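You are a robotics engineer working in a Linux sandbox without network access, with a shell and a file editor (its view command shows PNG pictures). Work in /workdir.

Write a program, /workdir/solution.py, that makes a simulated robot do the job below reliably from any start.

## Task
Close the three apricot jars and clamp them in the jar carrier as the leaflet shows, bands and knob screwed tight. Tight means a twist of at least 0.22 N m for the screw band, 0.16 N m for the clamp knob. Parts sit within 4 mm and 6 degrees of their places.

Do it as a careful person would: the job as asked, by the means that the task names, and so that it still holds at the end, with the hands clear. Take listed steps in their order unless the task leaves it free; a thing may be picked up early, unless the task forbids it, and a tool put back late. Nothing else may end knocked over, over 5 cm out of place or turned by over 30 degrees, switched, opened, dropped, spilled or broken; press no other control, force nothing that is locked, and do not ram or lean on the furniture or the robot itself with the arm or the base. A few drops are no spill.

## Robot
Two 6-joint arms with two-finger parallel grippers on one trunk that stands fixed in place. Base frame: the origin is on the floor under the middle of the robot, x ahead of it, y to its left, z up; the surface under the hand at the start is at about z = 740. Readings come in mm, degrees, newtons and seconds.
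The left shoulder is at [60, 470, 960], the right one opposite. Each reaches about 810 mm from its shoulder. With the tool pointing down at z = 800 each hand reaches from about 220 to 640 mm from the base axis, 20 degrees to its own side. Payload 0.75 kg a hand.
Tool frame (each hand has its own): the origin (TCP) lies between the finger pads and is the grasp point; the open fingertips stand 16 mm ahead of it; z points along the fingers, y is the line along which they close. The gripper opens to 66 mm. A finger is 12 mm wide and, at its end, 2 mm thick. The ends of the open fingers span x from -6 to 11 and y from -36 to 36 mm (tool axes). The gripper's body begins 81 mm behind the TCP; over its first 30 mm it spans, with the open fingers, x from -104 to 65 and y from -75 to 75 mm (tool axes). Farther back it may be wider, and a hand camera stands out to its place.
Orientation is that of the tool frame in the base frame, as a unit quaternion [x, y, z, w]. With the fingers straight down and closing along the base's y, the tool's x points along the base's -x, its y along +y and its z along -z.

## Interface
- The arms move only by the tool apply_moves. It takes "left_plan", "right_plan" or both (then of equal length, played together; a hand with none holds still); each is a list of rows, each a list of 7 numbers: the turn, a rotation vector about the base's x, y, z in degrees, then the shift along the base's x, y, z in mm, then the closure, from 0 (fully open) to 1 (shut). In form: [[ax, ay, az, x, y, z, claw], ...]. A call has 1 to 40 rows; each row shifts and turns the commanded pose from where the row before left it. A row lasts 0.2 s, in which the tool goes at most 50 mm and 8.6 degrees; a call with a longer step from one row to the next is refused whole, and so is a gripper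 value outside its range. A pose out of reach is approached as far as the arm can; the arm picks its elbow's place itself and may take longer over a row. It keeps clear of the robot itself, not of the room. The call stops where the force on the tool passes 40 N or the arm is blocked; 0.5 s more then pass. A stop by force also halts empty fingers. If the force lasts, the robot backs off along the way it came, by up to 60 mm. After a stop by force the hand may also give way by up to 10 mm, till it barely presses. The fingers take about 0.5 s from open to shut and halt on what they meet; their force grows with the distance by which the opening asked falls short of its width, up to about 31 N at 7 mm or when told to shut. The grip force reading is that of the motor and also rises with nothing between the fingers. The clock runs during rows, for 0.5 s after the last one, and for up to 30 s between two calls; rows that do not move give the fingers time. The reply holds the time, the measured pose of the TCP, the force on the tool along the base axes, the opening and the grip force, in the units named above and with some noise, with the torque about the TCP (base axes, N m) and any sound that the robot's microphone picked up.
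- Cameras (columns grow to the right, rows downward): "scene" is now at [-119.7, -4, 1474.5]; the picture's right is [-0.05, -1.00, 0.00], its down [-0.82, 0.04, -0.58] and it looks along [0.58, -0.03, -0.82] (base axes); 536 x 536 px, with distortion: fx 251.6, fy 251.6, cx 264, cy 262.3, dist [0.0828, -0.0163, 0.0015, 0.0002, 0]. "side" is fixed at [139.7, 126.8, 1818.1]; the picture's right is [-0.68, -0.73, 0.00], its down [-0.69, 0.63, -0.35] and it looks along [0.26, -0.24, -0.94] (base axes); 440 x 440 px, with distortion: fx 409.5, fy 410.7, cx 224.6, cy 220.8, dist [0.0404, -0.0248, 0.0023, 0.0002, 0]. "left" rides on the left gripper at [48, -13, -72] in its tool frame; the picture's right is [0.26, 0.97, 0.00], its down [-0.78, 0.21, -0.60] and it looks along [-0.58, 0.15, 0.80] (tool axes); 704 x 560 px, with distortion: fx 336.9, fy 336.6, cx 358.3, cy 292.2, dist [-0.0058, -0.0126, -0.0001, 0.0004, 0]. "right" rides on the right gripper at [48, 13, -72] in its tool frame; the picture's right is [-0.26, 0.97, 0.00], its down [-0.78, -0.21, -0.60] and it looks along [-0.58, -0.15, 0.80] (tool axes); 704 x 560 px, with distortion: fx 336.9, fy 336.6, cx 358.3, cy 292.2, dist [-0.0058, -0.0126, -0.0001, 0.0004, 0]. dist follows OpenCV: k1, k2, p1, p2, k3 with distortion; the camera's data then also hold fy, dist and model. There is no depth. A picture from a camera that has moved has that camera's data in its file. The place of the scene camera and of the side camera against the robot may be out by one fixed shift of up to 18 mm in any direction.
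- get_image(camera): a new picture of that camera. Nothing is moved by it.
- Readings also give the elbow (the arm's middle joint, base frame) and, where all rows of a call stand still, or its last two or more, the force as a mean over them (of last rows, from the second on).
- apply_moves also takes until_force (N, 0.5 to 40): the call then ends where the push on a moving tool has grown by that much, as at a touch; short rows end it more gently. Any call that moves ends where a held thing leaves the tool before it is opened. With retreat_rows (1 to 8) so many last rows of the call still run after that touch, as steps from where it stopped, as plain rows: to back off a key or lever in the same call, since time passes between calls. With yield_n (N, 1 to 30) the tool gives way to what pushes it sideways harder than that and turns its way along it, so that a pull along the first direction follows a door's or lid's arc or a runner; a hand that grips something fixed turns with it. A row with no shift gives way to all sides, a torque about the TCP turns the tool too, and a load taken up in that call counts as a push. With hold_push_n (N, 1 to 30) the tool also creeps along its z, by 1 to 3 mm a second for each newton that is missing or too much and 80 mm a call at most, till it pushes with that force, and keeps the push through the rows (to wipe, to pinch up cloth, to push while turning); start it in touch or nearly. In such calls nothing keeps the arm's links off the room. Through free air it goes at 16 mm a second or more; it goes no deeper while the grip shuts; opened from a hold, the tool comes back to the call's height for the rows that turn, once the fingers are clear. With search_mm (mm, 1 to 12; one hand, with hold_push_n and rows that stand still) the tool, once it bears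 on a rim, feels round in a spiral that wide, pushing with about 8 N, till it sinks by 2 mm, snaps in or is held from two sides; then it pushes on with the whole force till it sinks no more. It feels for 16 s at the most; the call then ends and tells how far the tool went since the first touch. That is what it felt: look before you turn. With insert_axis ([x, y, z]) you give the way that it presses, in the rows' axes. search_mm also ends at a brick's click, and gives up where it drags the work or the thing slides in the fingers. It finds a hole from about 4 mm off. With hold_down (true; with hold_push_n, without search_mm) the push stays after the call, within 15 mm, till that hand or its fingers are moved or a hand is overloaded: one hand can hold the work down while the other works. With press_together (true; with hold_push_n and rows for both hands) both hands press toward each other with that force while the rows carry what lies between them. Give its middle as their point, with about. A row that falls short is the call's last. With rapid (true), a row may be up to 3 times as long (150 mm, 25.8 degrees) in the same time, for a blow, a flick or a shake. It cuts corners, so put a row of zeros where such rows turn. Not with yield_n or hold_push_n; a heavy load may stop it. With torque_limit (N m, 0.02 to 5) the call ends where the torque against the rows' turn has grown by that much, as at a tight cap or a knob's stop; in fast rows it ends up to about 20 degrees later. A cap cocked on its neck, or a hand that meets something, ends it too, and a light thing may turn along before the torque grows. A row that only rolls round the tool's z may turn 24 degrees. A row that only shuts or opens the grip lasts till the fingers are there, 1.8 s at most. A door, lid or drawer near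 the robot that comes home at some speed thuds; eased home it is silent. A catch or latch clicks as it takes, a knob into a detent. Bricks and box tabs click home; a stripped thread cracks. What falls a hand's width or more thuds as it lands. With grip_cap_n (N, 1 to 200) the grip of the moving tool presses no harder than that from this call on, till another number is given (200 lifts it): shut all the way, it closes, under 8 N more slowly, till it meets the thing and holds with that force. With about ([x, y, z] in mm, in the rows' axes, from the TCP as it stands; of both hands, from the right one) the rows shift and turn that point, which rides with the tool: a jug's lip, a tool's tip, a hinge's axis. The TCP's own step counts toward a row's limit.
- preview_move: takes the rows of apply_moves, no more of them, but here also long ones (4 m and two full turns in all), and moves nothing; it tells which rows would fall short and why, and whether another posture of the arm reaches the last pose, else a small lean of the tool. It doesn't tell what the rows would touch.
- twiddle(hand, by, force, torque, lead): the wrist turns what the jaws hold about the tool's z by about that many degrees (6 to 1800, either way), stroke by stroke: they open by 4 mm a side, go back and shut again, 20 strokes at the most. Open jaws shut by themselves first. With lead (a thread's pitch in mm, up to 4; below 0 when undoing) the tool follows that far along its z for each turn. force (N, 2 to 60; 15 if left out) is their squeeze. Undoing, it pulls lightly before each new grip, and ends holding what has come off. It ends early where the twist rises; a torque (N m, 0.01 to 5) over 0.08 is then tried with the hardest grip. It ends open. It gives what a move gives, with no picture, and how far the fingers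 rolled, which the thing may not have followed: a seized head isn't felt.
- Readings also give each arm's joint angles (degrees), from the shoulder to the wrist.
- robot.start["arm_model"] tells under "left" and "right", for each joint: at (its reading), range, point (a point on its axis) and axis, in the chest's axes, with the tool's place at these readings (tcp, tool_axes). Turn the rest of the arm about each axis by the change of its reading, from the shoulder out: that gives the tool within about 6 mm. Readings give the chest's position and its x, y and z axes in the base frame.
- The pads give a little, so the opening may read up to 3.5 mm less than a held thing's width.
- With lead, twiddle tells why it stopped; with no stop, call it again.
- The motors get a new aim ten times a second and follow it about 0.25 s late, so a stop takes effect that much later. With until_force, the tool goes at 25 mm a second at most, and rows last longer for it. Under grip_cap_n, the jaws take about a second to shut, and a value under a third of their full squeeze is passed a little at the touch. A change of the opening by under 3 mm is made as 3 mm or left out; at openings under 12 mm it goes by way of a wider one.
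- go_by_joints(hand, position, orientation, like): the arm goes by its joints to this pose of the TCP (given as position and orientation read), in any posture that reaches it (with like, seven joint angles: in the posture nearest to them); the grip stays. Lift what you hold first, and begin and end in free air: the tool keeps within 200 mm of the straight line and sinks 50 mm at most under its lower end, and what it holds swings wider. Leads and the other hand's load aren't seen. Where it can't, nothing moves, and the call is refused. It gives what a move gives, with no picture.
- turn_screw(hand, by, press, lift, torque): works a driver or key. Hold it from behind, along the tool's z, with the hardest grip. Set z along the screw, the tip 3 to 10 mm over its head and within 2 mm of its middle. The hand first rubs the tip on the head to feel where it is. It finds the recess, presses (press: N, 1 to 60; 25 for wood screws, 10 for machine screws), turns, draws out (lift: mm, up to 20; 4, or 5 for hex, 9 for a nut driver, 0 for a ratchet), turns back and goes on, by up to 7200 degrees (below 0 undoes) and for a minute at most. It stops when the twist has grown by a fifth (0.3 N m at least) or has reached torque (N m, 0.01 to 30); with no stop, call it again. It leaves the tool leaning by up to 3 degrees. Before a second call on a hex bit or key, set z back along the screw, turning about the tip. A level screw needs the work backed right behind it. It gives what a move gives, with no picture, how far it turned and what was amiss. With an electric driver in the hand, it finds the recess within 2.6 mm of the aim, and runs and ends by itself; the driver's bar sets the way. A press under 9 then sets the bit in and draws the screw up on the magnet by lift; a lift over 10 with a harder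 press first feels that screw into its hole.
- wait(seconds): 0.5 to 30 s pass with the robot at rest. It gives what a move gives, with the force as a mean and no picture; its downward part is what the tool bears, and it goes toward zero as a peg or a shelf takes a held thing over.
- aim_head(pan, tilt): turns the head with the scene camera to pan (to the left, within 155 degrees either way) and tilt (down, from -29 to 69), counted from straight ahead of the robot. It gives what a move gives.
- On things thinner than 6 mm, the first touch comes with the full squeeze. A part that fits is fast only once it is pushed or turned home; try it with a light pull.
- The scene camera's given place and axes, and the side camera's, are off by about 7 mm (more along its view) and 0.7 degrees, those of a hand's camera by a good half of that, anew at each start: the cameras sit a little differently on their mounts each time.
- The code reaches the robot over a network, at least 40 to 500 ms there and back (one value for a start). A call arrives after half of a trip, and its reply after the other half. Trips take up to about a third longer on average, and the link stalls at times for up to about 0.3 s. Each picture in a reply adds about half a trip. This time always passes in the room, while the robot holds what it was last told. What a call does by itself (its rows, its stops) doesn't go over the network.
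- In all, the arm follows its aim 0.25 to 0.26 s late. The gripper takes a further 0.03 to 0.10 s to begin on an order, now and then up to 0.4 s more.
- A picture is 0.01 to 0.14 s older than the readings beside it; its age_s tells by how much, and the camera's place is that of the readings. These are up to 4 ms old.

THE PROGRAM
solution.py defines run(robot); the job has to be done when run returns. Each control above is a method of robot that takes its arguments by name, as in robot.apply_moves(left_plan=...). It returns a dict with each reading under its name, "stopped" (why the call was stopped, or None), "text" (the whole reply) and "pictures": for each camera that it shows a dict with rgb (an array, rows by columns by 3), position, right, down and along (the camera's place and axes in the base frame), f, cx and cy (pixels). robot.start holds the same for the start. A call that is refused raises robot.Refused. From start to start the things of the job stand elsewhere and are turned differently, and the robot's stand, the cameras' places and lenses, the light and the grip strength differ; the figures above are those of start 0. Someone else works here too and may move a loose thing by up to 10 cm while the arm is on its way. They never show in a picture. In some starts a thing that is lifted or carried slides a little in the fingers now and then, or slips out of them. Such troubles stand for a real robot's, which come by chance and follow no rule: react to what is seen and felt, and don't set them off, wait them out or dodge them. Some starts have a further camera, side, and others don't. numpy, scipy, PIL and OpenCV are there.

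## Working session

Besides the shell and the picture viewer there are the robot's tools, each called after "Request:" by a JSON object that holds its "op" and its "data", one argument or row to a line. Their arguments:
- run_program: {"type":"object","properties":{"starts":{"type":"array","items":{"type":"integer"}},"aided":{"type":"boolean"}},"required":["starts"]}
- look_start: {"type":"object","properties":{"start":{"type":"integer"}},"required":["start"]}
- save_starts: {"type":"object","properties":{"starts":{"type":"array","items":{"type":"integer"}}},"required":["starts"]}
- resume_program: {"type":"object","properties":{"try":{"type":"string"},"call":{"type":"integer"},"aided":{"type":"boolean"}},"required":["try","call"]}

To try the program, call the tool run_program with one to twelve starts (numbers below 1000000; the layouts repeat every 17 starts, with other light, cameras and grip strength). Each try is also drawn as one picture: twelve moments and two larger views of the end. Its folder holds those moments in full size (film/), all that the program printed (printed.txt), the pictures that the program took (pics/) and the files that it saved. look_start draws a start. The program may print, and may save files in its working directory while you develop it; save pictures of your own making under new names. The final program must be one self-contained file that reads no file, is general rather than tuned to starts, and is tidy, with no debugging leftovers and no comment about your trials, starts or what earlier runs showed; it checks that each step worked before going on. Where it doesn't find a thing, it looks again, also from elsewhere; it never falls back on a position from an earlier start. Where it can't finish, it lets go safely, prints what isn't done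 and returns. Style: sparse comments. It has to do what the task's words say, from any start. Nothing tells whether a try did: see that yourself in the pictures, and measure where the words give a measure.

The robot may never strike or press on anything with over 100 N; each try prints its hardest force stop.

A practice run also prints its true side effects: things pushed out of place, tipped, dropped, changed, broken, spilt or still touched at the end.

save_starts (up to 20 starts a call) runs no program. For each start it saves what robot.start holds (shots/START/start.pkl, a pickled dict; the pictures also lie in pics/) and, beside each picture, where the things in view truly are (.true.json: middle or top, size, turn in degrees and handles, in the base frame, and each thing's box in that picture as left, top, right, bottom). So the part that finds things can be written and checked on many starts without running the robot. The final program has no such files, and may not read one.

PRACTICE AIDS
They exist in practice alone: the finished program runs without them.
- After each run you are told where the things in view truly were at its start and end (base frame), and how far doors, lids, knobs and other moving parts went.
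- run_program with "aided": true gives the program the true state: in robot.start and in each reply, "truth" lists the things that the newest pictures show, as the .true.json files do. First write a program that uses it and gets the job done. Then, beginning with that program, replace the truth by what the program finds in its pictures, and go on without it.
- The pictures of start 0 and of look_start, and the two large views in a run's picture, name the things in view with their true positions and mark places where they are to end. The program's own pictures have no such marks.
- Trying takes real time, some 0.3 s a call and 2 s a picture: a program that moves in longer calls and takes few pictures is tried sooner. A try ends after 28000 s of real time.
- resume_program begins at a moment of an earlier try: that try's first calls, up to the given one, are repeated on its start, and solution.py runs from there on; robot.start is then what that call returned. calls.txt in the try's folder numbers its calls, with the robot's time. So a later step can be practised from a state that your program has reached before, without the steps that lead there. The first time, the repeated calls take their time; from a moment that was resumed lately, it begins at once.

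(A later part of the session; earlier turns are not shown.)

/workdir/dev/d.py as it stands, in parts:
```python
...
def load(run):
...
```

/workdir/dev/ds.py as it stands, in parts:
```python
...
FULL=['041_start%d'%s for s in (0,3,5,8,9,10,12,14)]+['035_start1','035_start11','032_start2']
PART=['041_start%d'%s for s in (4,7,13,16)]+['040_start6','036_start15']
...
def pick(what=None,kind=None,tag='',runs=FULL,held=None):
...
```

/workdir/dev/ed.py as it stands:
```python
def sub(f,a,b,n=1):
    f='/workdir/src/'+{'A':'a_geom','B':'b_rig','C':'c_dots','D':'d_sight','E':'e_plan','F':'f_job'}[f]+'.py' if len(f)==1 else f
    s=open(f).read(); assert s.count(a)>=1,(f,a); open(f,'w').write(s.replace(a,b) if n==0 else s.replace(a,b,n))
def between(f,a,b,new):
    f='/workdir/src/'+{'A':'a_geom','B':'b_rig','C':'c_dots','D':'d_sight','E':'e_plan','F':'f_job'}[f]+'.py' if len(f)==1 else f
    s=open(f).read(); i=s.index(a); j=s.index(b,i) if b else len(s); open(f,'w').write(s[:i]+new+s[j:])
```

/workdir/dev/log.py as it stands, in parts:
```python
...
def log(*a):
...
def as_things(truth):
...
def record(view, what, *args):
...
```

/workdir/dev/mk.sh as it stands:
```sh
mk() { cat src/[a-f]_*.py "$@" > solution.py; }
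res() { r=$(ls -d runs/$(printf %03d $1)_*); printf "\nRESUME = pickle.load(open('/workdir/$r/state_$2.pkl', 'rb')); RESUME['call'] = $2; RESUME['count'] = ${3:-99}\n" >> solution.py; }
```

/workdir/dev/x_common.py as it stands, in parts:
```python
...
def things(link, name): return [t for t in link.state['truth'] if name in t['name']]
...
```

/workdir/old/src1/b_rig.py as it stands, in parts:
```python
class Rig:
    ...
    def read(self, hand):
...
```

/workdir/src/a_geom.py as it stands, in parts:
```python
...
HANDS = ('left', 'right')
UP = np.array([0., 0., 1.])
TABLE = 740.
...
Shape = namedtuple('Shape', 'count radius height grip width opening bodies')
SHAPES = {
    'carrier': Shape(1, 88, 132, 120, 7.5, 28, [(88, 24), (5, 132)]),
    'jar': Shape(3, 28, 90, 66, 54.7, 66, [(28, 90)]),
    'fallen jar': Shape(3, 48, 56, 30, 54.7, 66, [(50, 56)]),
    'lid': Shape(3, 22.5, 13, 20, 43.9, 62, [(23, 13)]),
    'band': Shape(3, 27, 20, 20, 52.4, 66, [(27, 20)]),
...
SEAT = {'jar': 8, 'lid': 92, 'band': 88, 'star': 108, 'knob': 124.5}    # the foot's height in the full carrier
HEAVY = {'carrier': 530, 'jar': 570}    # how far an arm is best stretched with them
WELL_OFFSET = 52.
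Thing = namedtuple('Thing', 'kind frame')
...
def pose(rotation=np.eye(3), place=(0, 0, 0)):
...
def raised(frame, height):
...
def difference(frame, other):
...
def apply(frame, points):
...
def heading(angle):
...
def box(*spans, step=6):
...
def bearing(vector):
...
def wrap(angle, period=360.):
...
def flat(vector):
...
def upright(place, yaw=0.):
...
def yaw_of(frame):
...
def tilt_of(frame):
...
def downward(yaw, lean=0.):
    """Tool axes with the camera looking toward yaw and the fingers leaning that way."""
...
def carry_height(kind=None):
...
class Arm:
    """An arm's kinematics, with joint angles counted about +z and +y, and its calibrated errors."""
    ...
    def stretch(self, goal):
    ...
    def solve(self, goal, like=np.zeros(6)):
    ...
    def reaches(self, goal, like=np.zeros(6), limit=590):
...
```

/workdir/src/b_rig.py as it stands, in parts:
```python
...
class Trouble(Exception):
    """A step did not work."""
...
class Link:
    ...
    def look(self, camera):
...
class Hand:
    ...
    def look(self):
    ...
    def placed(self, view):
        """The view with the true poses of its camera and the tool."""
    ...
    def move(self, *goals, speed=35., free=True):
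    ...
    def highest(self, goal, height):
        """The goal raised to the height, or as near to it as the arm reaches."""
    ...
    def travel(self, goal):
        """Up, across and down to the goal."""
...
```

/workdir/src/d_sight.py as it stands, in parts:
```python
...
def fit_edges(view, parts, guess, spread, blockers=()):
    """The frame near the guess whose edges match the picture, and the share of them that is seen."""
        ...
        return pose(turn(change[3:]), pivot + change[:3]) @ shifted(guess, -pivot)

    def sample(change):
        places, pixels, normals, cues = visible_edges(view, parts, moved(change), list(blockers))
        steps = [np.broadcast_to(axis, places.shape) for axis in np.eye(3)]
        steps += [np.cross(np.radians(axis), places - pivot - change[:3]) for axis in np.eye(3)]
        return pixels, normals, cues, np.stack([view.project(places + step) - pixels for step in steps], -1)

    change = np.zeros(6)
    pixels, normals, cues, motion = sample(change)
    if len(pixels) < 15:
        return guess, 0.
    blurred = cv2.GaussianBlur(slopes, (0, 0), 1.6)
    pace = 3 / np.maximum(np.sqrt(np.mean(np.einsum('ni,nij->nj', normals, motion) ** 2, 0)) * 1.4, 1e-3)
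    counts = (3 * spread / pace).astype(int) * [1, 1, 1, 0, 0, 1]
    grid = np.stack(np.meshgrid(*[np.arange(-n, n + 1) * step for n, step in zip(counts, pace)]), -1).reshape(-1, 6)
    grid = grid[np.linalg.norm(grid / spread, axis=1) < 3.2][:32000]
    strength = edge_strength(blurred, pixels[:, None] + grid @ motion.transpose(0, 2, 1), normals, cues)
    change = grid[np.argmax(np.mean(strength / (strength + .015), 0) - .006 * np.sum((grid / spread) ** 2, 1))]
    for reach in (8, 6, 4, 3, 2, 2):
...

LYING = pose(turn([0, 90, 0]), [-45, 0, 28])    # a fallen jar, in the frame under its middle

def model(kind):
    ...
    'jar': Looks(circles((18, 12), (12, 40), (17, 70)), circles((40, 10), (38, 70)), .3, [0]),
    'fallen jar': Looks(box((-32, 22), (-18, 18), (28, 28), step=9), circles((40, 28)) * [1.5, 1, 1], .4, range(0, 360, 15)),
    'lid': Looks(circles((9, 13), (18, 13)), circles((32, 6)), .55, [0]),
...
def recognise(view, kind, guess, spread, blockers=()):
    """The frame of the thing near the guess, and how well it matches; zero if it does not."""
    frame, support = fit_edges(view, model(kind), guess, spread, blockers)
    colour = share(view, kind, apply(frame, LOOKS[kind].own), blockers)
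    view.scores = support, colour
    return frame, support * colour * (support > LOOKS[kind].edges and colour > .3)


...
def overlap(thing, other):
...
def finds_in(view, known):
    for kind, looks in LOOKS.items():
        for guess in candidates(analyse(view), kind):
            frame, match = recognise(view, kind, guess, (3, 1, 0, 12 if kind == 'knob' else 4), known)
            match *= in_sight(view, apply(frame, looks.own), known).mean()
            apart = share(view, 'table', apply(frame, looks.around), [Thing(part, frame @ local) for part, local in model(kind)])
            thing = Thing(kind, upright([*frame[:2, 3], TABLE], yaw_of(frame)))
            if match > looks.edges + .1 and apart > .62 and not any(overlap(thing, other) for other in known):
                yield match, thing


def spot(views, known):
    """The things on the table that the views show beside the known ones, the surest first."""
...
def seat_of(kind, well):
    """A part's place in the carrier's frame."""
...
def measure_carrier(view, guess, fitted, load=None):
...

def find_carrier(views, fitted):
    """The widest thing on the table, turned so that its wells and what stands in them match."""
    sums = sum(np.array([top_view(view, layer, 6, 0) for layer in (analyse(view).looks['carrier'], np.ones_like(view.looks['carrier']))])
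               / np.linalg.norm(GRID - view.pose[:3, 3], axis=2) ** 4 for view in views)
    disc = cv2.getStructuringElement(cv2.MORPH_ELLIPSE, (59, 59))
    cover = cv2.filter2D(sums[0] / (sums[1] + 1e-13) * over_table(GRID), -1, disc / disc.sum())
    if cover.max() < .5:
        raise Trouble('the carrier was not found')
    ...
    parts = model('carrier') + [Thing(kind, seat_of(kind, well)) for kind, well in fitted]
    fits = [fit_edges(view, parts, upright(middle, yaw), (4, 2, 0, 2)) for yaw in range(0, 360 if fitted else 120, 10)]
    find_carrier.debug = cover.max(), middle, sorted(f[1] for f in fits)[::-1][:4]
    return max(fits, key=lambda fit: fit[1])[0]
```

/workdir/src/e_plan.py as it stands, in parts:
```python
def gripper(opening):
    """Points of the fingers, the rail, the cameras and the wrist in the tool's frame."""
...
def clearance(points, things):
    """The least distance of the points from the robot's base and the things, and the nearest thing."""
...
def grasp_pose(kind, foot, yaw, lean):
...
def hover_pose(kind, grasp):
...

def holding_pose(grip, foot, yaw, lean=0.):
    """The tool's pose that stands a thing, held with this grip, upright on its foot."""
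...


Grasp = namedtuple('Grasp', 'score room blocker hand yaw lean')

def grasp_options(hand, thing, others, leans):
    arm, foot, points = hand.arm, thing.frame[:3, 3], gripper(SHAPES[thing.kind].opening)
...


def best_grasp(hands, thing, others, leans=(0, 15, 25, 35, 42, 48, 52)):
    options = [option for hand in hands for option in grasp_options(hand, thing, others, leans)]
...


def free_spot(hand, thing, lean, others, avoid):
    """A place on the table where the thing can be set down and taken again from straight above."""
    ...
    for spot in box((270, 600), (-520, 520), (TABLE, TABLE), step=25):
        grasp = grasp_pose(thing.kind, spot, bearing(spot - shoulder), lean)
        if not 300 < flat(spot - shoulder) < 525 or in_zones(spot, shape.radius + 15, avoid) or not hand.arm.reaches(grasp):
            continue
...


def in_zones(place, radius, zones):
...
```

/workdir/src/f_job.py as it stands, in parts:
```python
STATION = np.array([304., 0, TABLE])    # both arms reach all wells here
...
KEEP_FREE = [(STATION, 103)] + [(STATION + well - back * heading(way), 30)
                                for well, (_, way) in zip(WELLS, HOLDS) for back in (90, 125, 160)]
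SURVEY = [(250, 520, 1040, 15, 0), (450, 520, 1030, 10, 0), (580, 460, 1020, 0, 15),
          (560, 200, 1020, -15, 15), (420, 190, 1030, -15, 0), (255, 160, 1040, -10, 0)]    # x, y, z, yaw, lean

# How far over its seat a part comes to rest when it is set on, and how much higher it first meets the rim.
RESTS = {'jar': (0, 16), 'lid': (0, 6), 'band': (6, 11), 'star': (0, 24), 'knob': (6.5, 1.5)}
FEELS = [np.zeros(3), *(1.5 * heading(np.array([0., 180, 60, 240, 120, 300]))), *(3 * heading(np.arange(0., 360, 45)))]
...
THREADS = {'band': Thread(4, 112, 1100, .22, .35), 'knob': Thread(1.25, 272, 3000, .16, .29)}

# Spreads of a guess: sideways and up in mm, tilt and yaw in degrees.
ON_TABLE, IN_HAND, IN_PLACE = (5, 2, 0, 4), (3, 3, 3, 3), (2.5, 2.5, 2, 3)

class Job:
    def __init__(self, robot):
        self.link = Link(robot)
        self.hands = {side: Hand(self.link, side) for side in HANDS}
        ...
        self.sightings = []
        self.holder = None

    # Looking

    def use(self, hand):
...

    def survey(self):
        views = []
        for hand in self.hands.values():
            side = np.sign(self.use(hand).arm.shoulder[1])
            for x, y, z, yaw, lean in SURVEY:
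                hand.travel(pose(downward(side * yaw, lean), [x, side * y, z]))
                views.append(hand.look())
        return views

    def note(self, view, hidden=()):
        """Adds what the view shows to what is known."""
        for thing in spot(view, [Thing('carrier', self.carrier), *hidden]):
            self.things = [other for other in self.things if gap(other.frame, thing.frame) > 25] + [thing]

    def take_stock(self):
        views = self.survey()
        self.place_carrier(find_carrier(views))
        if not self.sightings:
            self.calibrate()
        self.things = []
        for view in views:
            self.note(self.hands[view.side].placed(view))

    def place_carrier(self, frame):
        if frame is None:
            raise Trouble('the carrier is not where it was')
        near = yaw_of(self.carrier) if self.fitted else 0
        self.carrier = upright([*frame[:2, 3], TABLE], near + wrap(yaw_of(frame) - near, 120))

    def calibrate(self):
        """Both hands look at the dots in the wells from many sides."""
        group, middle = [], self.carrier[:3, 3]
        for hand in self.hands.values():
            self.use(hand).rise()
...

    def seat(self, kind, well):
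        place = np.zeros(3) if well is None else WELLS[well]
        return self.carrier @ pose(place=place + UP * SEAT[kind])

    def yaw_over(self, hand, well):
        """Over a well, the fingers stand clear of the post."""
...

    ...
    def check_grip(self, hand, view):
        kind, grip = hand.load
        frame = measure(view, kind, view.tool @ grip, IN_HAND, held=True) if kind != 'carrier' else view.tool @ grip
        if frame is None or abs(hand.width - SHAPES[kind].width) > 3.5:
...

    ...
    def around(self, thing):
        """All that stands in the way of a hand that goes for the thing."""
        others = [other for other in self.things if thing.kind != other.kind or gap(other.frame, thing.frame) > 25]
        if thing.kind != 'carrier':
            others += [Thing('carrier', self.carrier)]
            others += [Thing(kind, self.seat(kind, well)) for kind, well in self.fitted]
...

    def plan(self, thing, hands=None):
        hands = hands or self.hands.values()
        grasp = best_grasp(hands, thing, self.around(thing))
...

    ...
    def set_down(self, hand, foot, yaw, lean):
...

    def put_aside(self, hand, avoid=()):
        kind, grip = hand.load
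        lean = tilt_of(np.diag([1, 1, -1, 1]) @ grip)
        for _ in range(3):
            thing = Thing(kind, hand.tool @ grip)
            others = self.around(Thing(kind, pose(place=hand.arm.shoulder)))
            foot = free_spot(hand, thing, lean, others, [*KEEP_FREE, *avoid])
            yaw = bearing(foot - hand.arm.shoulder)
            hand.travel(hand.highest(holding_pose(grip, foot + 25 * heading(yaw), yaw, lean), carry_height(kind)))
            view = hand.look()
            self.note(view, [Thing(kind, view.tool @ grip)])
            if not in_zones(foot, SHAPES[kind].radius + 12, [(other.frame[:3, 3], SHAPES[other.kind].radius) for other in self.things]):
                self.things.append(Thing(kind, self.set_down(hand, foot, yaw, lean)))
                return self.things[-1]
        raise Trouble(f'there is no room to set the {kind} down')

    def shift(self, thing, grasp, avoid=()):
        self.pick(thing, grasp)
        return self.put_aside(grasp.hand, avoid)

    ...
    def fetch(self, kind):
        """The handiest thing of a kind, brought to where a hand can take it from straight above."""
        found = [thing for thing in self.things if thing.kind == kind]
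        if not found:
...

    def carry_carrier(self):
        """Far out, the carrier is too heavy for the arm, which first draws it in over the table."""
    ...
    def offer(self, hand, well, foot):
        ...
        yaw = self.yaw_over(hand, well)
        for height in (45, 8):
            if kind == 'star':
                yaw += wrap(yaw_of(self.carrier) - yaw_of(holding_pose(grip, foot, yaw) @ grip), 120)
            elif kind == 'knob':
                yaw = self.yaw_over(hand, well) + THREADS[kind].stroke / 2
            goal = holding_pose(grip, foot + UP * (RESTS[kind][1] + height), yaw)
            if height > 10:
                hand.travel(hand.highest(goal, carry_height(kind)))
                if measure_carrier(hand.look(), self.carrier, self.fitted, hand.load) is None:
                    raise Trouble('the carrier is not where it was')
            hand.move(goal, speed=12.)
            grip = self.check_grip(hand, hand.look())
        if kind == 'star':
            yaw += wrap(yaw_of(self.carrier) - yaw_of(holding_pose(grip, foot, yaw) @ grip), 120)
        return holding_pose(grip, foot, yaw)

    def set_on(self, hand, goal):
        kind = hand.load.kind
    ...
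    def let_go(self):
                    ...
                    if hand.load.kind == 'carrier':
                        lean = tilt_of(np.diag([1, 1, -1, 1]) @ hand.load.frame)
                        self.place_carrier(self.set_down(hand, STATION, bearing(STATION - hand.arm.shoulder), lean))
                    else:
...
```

```bash
cd /workdir; cat > tmp/e.py <<'E'
exec(open('dev/ed.py').read())
sub('A',"'fallen jar': Shape(3, 48, 56, 30, 54.7, 66, [(50, 56)]),","'fallen jar': Shape(3, 50, 56, 33, 54.7, 66, [(54, 56)]),")
sub('A',"HEAVY = {'carrier': 530, 'jar': 570}","HEAVY = {'carrier': 530, 'jar': 570, 'fallen jar': 570}")
sub('D',"[-45, 0, 28])","[-48, 0, 28])")
sub('D',"box((-32, 22), (-18, 18)","box((-35, 19), (-18, 18)")
sub('D',"    frame, support = fit_edges(view, model(kind), guess, spread, blockers)\n    colour","    frame, support = fit_edges(view, model(kind), guess, (*spread, 12 if kind == 'knob' else 4), blockers)\n    colour")
sub('D',"(3, 1, 0, 12 if kind == 'knob' else 4), known)","(3, 1, 0), known)")
sub('D',"def find_carrier(views, fitted):","def find_carrier(views, fitted, yaw):")
sub('D',"upright(middle, yaw), (4, 2, 0, 2)) for yaw in range(0, 360 if fitted else 120, 10)]","upright(middle, yaw + more), (4, 2, 0, 2)) for more in range(-60, 60, 10)]")
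between('E',"def grasp_options(","def best_grasp",'''def approaches(thing, straight, leans):
    """Yaws and leans from which a thing can be taken, and what each costs."""
    if thing.kind == 'fallen jar':    # fingers that lean toward its bottom can stand it up
        return [(yaw_of(thing.frame) + flip, lean, abs(lean + 30) / 20 + 12 * (flip > 0 or lean >= 0))
                for flip in (0, 180) for lean in (-42, -30, -17, 0, 20, 35, 50)]
    return [(straight + swing, lean, abs(swing) * (.1 if lean else .015) + lean * .05 + 4 * (lean > 0))
            for lean in leans for swing in ((0, -20, 20, -40, 40) if lean else range(-135, 136, 15))]


def grasp_options(hand, thing, others, leans):
    arm, foot, points = hand.arm, thing.frame[:3, 3], gripper(SHAPES[thing.kind].opening)
    for yaw, lean, cost in approaches(thing, bearing(foot - arm.shoulder), leans):
        grasp = grasp_pose(thing.kind, foot, yaw, lean)
        stops = [grasp, hover_pose(thing.kind, grasp), raised(grasp, carry_height(thing.kind))]
        if all(arm.reaches(stop) and abs(arm.solve(stop)[3]) < 70 for stop in stops):
            room, blocker = clearance(np.vstack([apply(stop, points) for stop in stops[:2]]), others)
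            cost += arm.stretch(grasp) / 200 + .3 * max(arm.stretch(stops[2]) - HEAVY.get(thing.kind, 600), 0)
            yield Grasp(min(room, 14) - cost, room, blocker, hand, yaw, lean)


''')
sub('E',"def holding_pose(",'''def lean_of(grip):
    """How far the fingers lean when the thing that they hold stands upright."""
    return bearing(-grip[[2, 0], 2])


def holding_pose(''')
sub('E',"def free_spot(hand, thing, lean, others, avoid):","def free_spot(hand, thing, swing, lean, others, avoid):")
sub('E',"bearing(spot - shoulder), lean)\n        if not 300 < flat(spot - shoulder) < 525 or in_zones(spot, shape.radius + 15, avoid) or not hand.arm.reaches(grasp):",
 "bearing(spot - shoulder) + swing, lean)\n        if not 300 < flat(spot - shoulder) < 525 - 2 * swing or in_zones(spot, shape.radius + 15, avoid):\n            continue\n        if not hand.arm.reaches(grasp) or not hand.arm.reaches(raised(grasp, carry_height(thing.kind))):")
between('F',"SURVEY = [","\n# How far over",'''SURVEY = [(240, 505, -5, 0), (440, 485, 10, -5), (550, 430, -45, 10), (535, 230, -50, 15),
          (360, 315, 15, -5), (400, 195, -20, -5), (255, 90, -10, 0)]    # x, y, yaw, lean of the left hand
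''')
between('F',"# Spreads of a guess","\n\nclass Job",'''# Spreads of a guess: sideways and up in mm, tilt in degrees.
ON_TABLE, IN_HAND, IN_PLACE = (5, 2.5, 0), (3, 3, 3), (2.5, 2.5, 2)
''')
sub('F',"        self.holder = None\n\n","        self.holder = None\n        self.surveys = 0\n\n")
between('F',"    def survey(self):","    def place_carrier",'''    def survey(self):
        """Views of the whole table, each time from somewhat other places."""
        views, sway = [], heading(137. * self.surveys) * (self.surveys > 0)
        self.surveys += 1
        for hand in self.hands.values():
            side = np.sign(self.use(hand).arm.shoulder[1])
            hand.grip(66)
            for x, y, yaw, lean in SURVEY:
                plain, swayed = (pose(downward(side * yaw + 15 * part[0], lean), [x, side * y, TABLE + 330] + 20 * part) for part in (0 * sway, sway))
                hand.travel(swayed if hand.arm.reaches(swayed) else plain)
                views.append(hand.look())
        return views

    def assembly(self):
        return [Thing('carrier', self.carrier)] + [Thing(kind, self.seat(kind, well)) for kind, well in self.fitted]

    def note(self, view, hidden=()):
        """Adds what the view shows to what is known."""
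        for thing in spot([view], [*self.assembly(), *hidden]):
            self.things = [other for other in self.things if not overlap(other, thing)] + [thing]

    def take_stock(self):
        views = self.survey()
        self.place_carrier(find_carrier(views, self.fitted, yaw_of(self.carrier) if self.fitted else 0))
        if not self.sightings:
            self.calibrate()
        self.things, counted = [], [kind for kind, _ in self.fitted]
        for thing in spot([self.hands[view.side].placed(view) for view in views], self.assembly()):
            counted.append(thing.kind.split()[-1])
            if counted.count(counted[-1]) <= SHAPES[thing.kind].count:
                self.things.append(thing)

''')
between('F',"    def seat(self, kind, well):","    def yaw_over","    def seat(self, kind, well):\n        return self.carrier @ seat_of(kind, well)\n\n")
sub('F',"IN_HAND, held=True)","IN_HAND)")
between('F',"        if thing.kind != 'carrier':\n            others +=","\n    def plan(","        return others + self.assembly() * (thing.kind != 'carrier')\n")
between('F',"    def put_aside(","    def shift(",'''    def put_aside(self, hand, avoid=()):
        """Sets the load down on a free spot; a fallen jar is stood up, or turned so that this can be done next."""
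        if hand.load.kind == 'fallen jar' and 0 < lean_of(hand.load.frame @ LYING) < 78:
            hand.load = Thing('jar', hand.load.frame @ LYING)
        kind, grip = hand.load
        swing, lean = 40 * (kind == 'fallen jar'), lean_of(grip)
        for _ in range(3):
            foot = free_spot(hand, Thing(kind, hand.tool @ grip), swing, lean, self.things + self.assembly(), [*KEEP_FREE, *avoid])
            yaw = bearing(foot - hand.arm.shoulder) + swing
            hand.travel(hand.highest(holding_pose(grip, foot + 25 * heading(yaw), yaw, lean), carry_height(kind)))
            view = hand.look()
            self.note(view, [Thing(kind, view.tool @ grip)])
            if not in_zones(foot, SHAPES[kind].radius + 12, [(other.frame[:3, 3], SHAPES[other.kind].radius) for other in self.things]):
                self.things.append(Thing(kind, self.set_down(hand, foot, yaw, lean)))
                return self.things[-1]
        raise Trouble(f'there is no room to set the {kind} down')

''')
between('F',"        found = [thing for thing in self.things if thing.kind == kind]","    def carry_carrier",'''        found = [thing for thing in self.things if thing.kind.endswith(kind)]
        if not found:
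            raise Trouble(f'no {kind} was found')
        thing = min(found, key=lambda thing: min(flat(thing.frame[:3, 3] - hand.arm.shoulder) for hand in self.hands.values()))
        for _ in range(4):
            grasp = self.plan(thing)
            if thing.kind == kind and not grasp.lean:
                return thing, grasp
            thing = self.shift(thing, grasp)
            if thing.kind == kind:
                return thing, best_grasp([grasp.hand], thing, self.around(thing), [0])
        raise Trouble(f'the {kind} could not be stood up')

''')
between('F',"        for height in (45, 8):","    def set_on",'''        for height in (45, 8):
            if kind == 'star':
                yaw += wrap(yaw_of(self.carrier) - yaw_of(holding_pose(grip, foot, yaw) @ grip), 120)
            goal = holding_pose(grip, foot + UP * (RESTS[kind][1] + height), yaw)
            if height > 10:
                hand.travel(hand.highest(goal, carry_height(kind)))
                if measure_carrier(hand.look(), self.carrier, self.fitted, hand.load) is None:
                    raise Trouble('the carrier is not where it was')
            hand.move(goal, speed=12.)
            grip = self.check_grip(hand, hand.look())
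        if kind == 'star':
            yaw += wrap(yaw_of(self.carrier) - yaw_of(holding_pose(grip, foot, yaw) @ grip), 120)
        return holding_pose(grip, foot, yaw + (kind == 'knob') * THREADS['knob'].stroke / 2)

''')
sub('F',"                        lean = tilt_of(np.diag([1, 1, -1, 1]) @ hand.load.frame)\n                        self.place_carrier(self.set_down(hand, STATION, bearing(STATION - hand.arm.shoulder), lean))",
 "                        self.place_carrier(self.set_down(hand, STATION, bearing(STATION - hand.arm.shoulder), lean_of(hand.load.frame)))")
E
python tmp/e.py; cat > tmp/a.py <<'E'
exec(open('/workdir/dev/ds.py').read())
st=pickle.load(open('shots/0/start.pkl','rb'))
class H: pass
hs=[]
for s in HANDS: h=H(); h.arm=Arm(st,s); hs.append(h)
print([lean_of(np.linalg.inv(pose(downward(30,l)))) for l in (-20,0,50)])
for r in (300,350,400,445):
    p=hs[0].arm.shoulder*[1,1,0]+heading(-15.)*r+740*UP; o=''
    for d in range(0,360,20):
        try: g=best_grasp(hs[:1],Thing('fallen jar',upright(p,d-15)),[]); o+=' %d:%s'%(d,g.lean if abs(wrap(g.yaw-d+15))<1 and g.lean<0 else 'x')
        except Trouble: o+=' %d:-'%d
    print(r,o)
E
python tmp/a.py
```

```text
[np.float64(-19.999999999999993), np.float64(7.016709298534876e-15), np.float64(50.0)]
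300  0:-30 20:-30 40:-30 60:-30 80:-30 100:-30 120:-30 140:-17 160:-17 180:x 200:-17 220:-17 240:-30 260:-30 280:-30 300:-30 320:-30 340:-30
350  0:-30 20:-30 40:-30 60:-30 80:-30 100:-30 120:-30 140:-17 160:-30 180:x 200:-30 220:-17 240:-30 260:-30 280:-30 300:-30 320:-30 340:-30
400  0:-30 20:-30 40:-30 60:-30 80:-30 100:-30 120:-30 140:-30 160:-42 180:x 200:-42 220:-30 240:-30 260:-30 280:-30 300:-30 320:-30 340:-30
445  0:-30 20:-30 40:-30 60:-30 80:-30 100:-30 120:-30 140:-30 160:-17 180:x 200:-17 220:-30 240:-30 260:-30 280:-30 300:-30 320:-30 340:-30
```

```bash
cd /workdir; cat > dev/wrap.py <<'E'
_spot, _measure, _mc, _fc = spot, measure, measure_carrier, find_carrier
def _fmt(things): return ' '.join('%s(%d,%d)' % (t.kind[0], *t.frame[:2, 3]) for t in things)
def spot(views, known):
    for v in views: record(v, 'spot', known)
    r = _spot(views, known)
    if len(views) > 1: log('stock', _fmt(r))
    return r
def measure(view, kind, guess, spread):
    record(view, 'measure', kind, guess, spread, spread == IN_HAND); f = _measure(view, kind, guess, spread)
    d = None if f is None else difference(f, guess)
    if f is None: log('NONE', kind, view.tag, np.array(view.scores) * 100)
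    else: log('m', kind, view.tag, d, np.array(view.scores) * 100)
    return f
def measure_carrier(view, guess, fitted, load=None):
    record(view, 'carrier', guess, fitted, load); f = _mc(view, guess, fitted, load)
    if f is None: log('NONE carrier', view.tag, view.scores[0])
    else: log('c', view.tag, difference(f, guess), round(view.scores[0] * 100))
    return f
def find_carrier(views, fitted, yaw):
    try: f = _fc(views, fitted, yaw)
    except Trouble:
        for v in views: record(v, 'find')
        raise
    log('found', f[:2, 3], round(yaw_of(f)), np.array(_fc.debug[2]) * 100); return f
_fc.debug = None
E
python - <<'E'
exec(open('dev/ed.py').read())
sub('D',"    find_carrier.debug = cover.max(), middle, sorted(f[1] for f in fits)[::-1][:4]\n","    view.top = sorted(f[1] for f in fits)[::-1][:4]\n")
sub('dev/wrap.py',"np.array(_fc.debug[2]) * 100); return f\n_fc.debug = None","np.array([v.top for v in views if hasattr(v, 'top')]) * 100); return f")
sub('D',"    change = np.zeros(6)\n    pixels, normals, cues, motion = sample(change)\n","    change = np.zeros(6)\n    pixels, normals, cues, motion = sample(change)\n    view.debug = pixels,\n")
E
cat > tmp/a.py <<'E'
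exec(open('/workdir/dev/ds.py').read())
ORDER=[(k,w) for k in ('jar','lid','band') for w in range(3)]+[('star',None),('knob',None)]
st=pickle.load(open('shots/0/start.pkl','rb'))
for r in FULL[:9]+PART:
    A=[(v,a) for v,a in pick('spot',None,'survey',[r])]
    for i in range(0,min(len(A),48),12):
        vs=[v for v,a in A[i:i+12]]; c=A[i][1][0][0][1]
        T=[t for v in vs for t in as_things(v.truth)]; n=0
        for k,w in ORDER: n+=any(t.kind==k and np.linalg.norm((t.frame-c@seat_of(k,w))[:3,3])<12 for t in T)
        if i==0:
            for v in vs: v.pose=v.read; v.tool=v.pose@np.linalg.inv(Arm(st,v.side).mount)
        t0=time.time()
        try: f=find_carrier(vs,ORDER[:n],yaw_of(c)+17); d=difference(f,c); print(r[9:],i,n,d[:2].round(),round(wrap(d[5],120)),'%.2f'%[v.top for v in vs if hasattr(v,'top')][0][0],end=' | ')
        except Trouble as e: print(r,i,e,end=' | ')
        for v in vs:
            for k in ('rgb','looks','slopes','fingers'): v.__dict__.pop(k,0)
print(time.time()-t0)
E
time python tmp/a.py
```

```text
0 0 0 [-12.  16.] -1 0.73 | 0 12 0 [-1. -2.] 0 0.81 | 0 24 4 [-1. -2.] 0 0.77 | 0 36 9 [-2. -1.] 0 0.66 | 3 0 0 [8. 3.] 0 0.76 | 5 0 0 [12.  0.] -1 0.67 | 5 12 1 [-2.  2.] 0 0.81 | 5 24 11 [-1.  0.] 0 0.70 | 8 0 0 [-17. -10.] -8 0.37 | 9 0 0 [5. 7.] -3 0.85 | 10 0 0 [ 13. -17.] -1 0.71 | 10 12 4 [1. 2.] 1 0.78 | 12 0 0 [-5.  7.] -2 0.73 | 12 12 0 [-2. -3.] 0 0.85 | 12 24 0 [-2. -2.] -1 0.83 | 12 36 9 [-2. -2.] 0 0.80 | 14 0 0 [-12.  21.] 3 0.65 | 1 0 0 [ -8. -18.] 0 0.70 | 1 12 9 [-0.  0.] 1 0.66 | 1 24 9 [0. 0.] 1 0.78 | 1 36 9 [-1. -0.] 1 0.74 | 4 0 0 [ 3. -1.] -1 0.67 | 7 0 0 [4. 4.] 2 0.80 | 7 12 1 [-1. -2.] -1 0.77 | 7 24 2 [-1. -3.] -1 0.67 | 7 36 2 [-1. -4.] -2 0.66 | 13 0 0 [ 6. 26.] -1 0.58 | 13 12 0 [  6. -10.] -1 0.74 | 13 24 0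 [ 5. -8.] -1 0.89 | 13 36 0 [  5. -11.] 0 0.73 | 16 0 0 [-9. 21.] -2 0.39 | 16 12 0 [ 7. -3.] 0 0.75 | 16 24 0 [ 6. -3.] -1 0.83 | 16 36 0 [ 6. -2.] -1 0.85 | 6 0 0 [-18.   6.] -23 0.25 | 15 0 0 [-11. -28.] -1 0.61 | 15 12 0 [0. 4.] 0 0.74 | 15 24 0 [0. 3.] 1 0.82 | 1.054560661315918
real	0m46.440s
user	0m45.962s
sys	0m1.283s
```

```bash
cd /workdir; cat > dev/lint.py <<'E'
import ast,builtins,sys,symtable
src=open(sys.argv[1]).read(); top=symtable.symtable(src,'s','exec'); G={s.get_name() for s in top.get_symbols() if s.is_assigned() or s.is_imported()}; used=set()
def walk(t):
    for s in t.get_symbols():
        if s.is_referenced() and (s.is_global() or t is top):
            used.add(s.get_name())
            if s.get_name() not in G and not hasattr(builtins,s.get_name()): print('undefined',s.get_name(),'in',t.get_name())
    for c in t.get_children(): walk(c)
walk(top); print('unused',G-used)
E
. dev/mk.sh; mk dev/log.py dev/wrap.py; echo "CAP = 3000" >> solution.py; python dev/lint.py solution.py; cd tmp; python -c "exec(open('../solution.py').read())"
```

```text
undefined RESUME in _init
undefined RESUME in _jinit
undefined RESUME in _rest
unused {'as_things', 'sys', '_', 'CAP'}
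```

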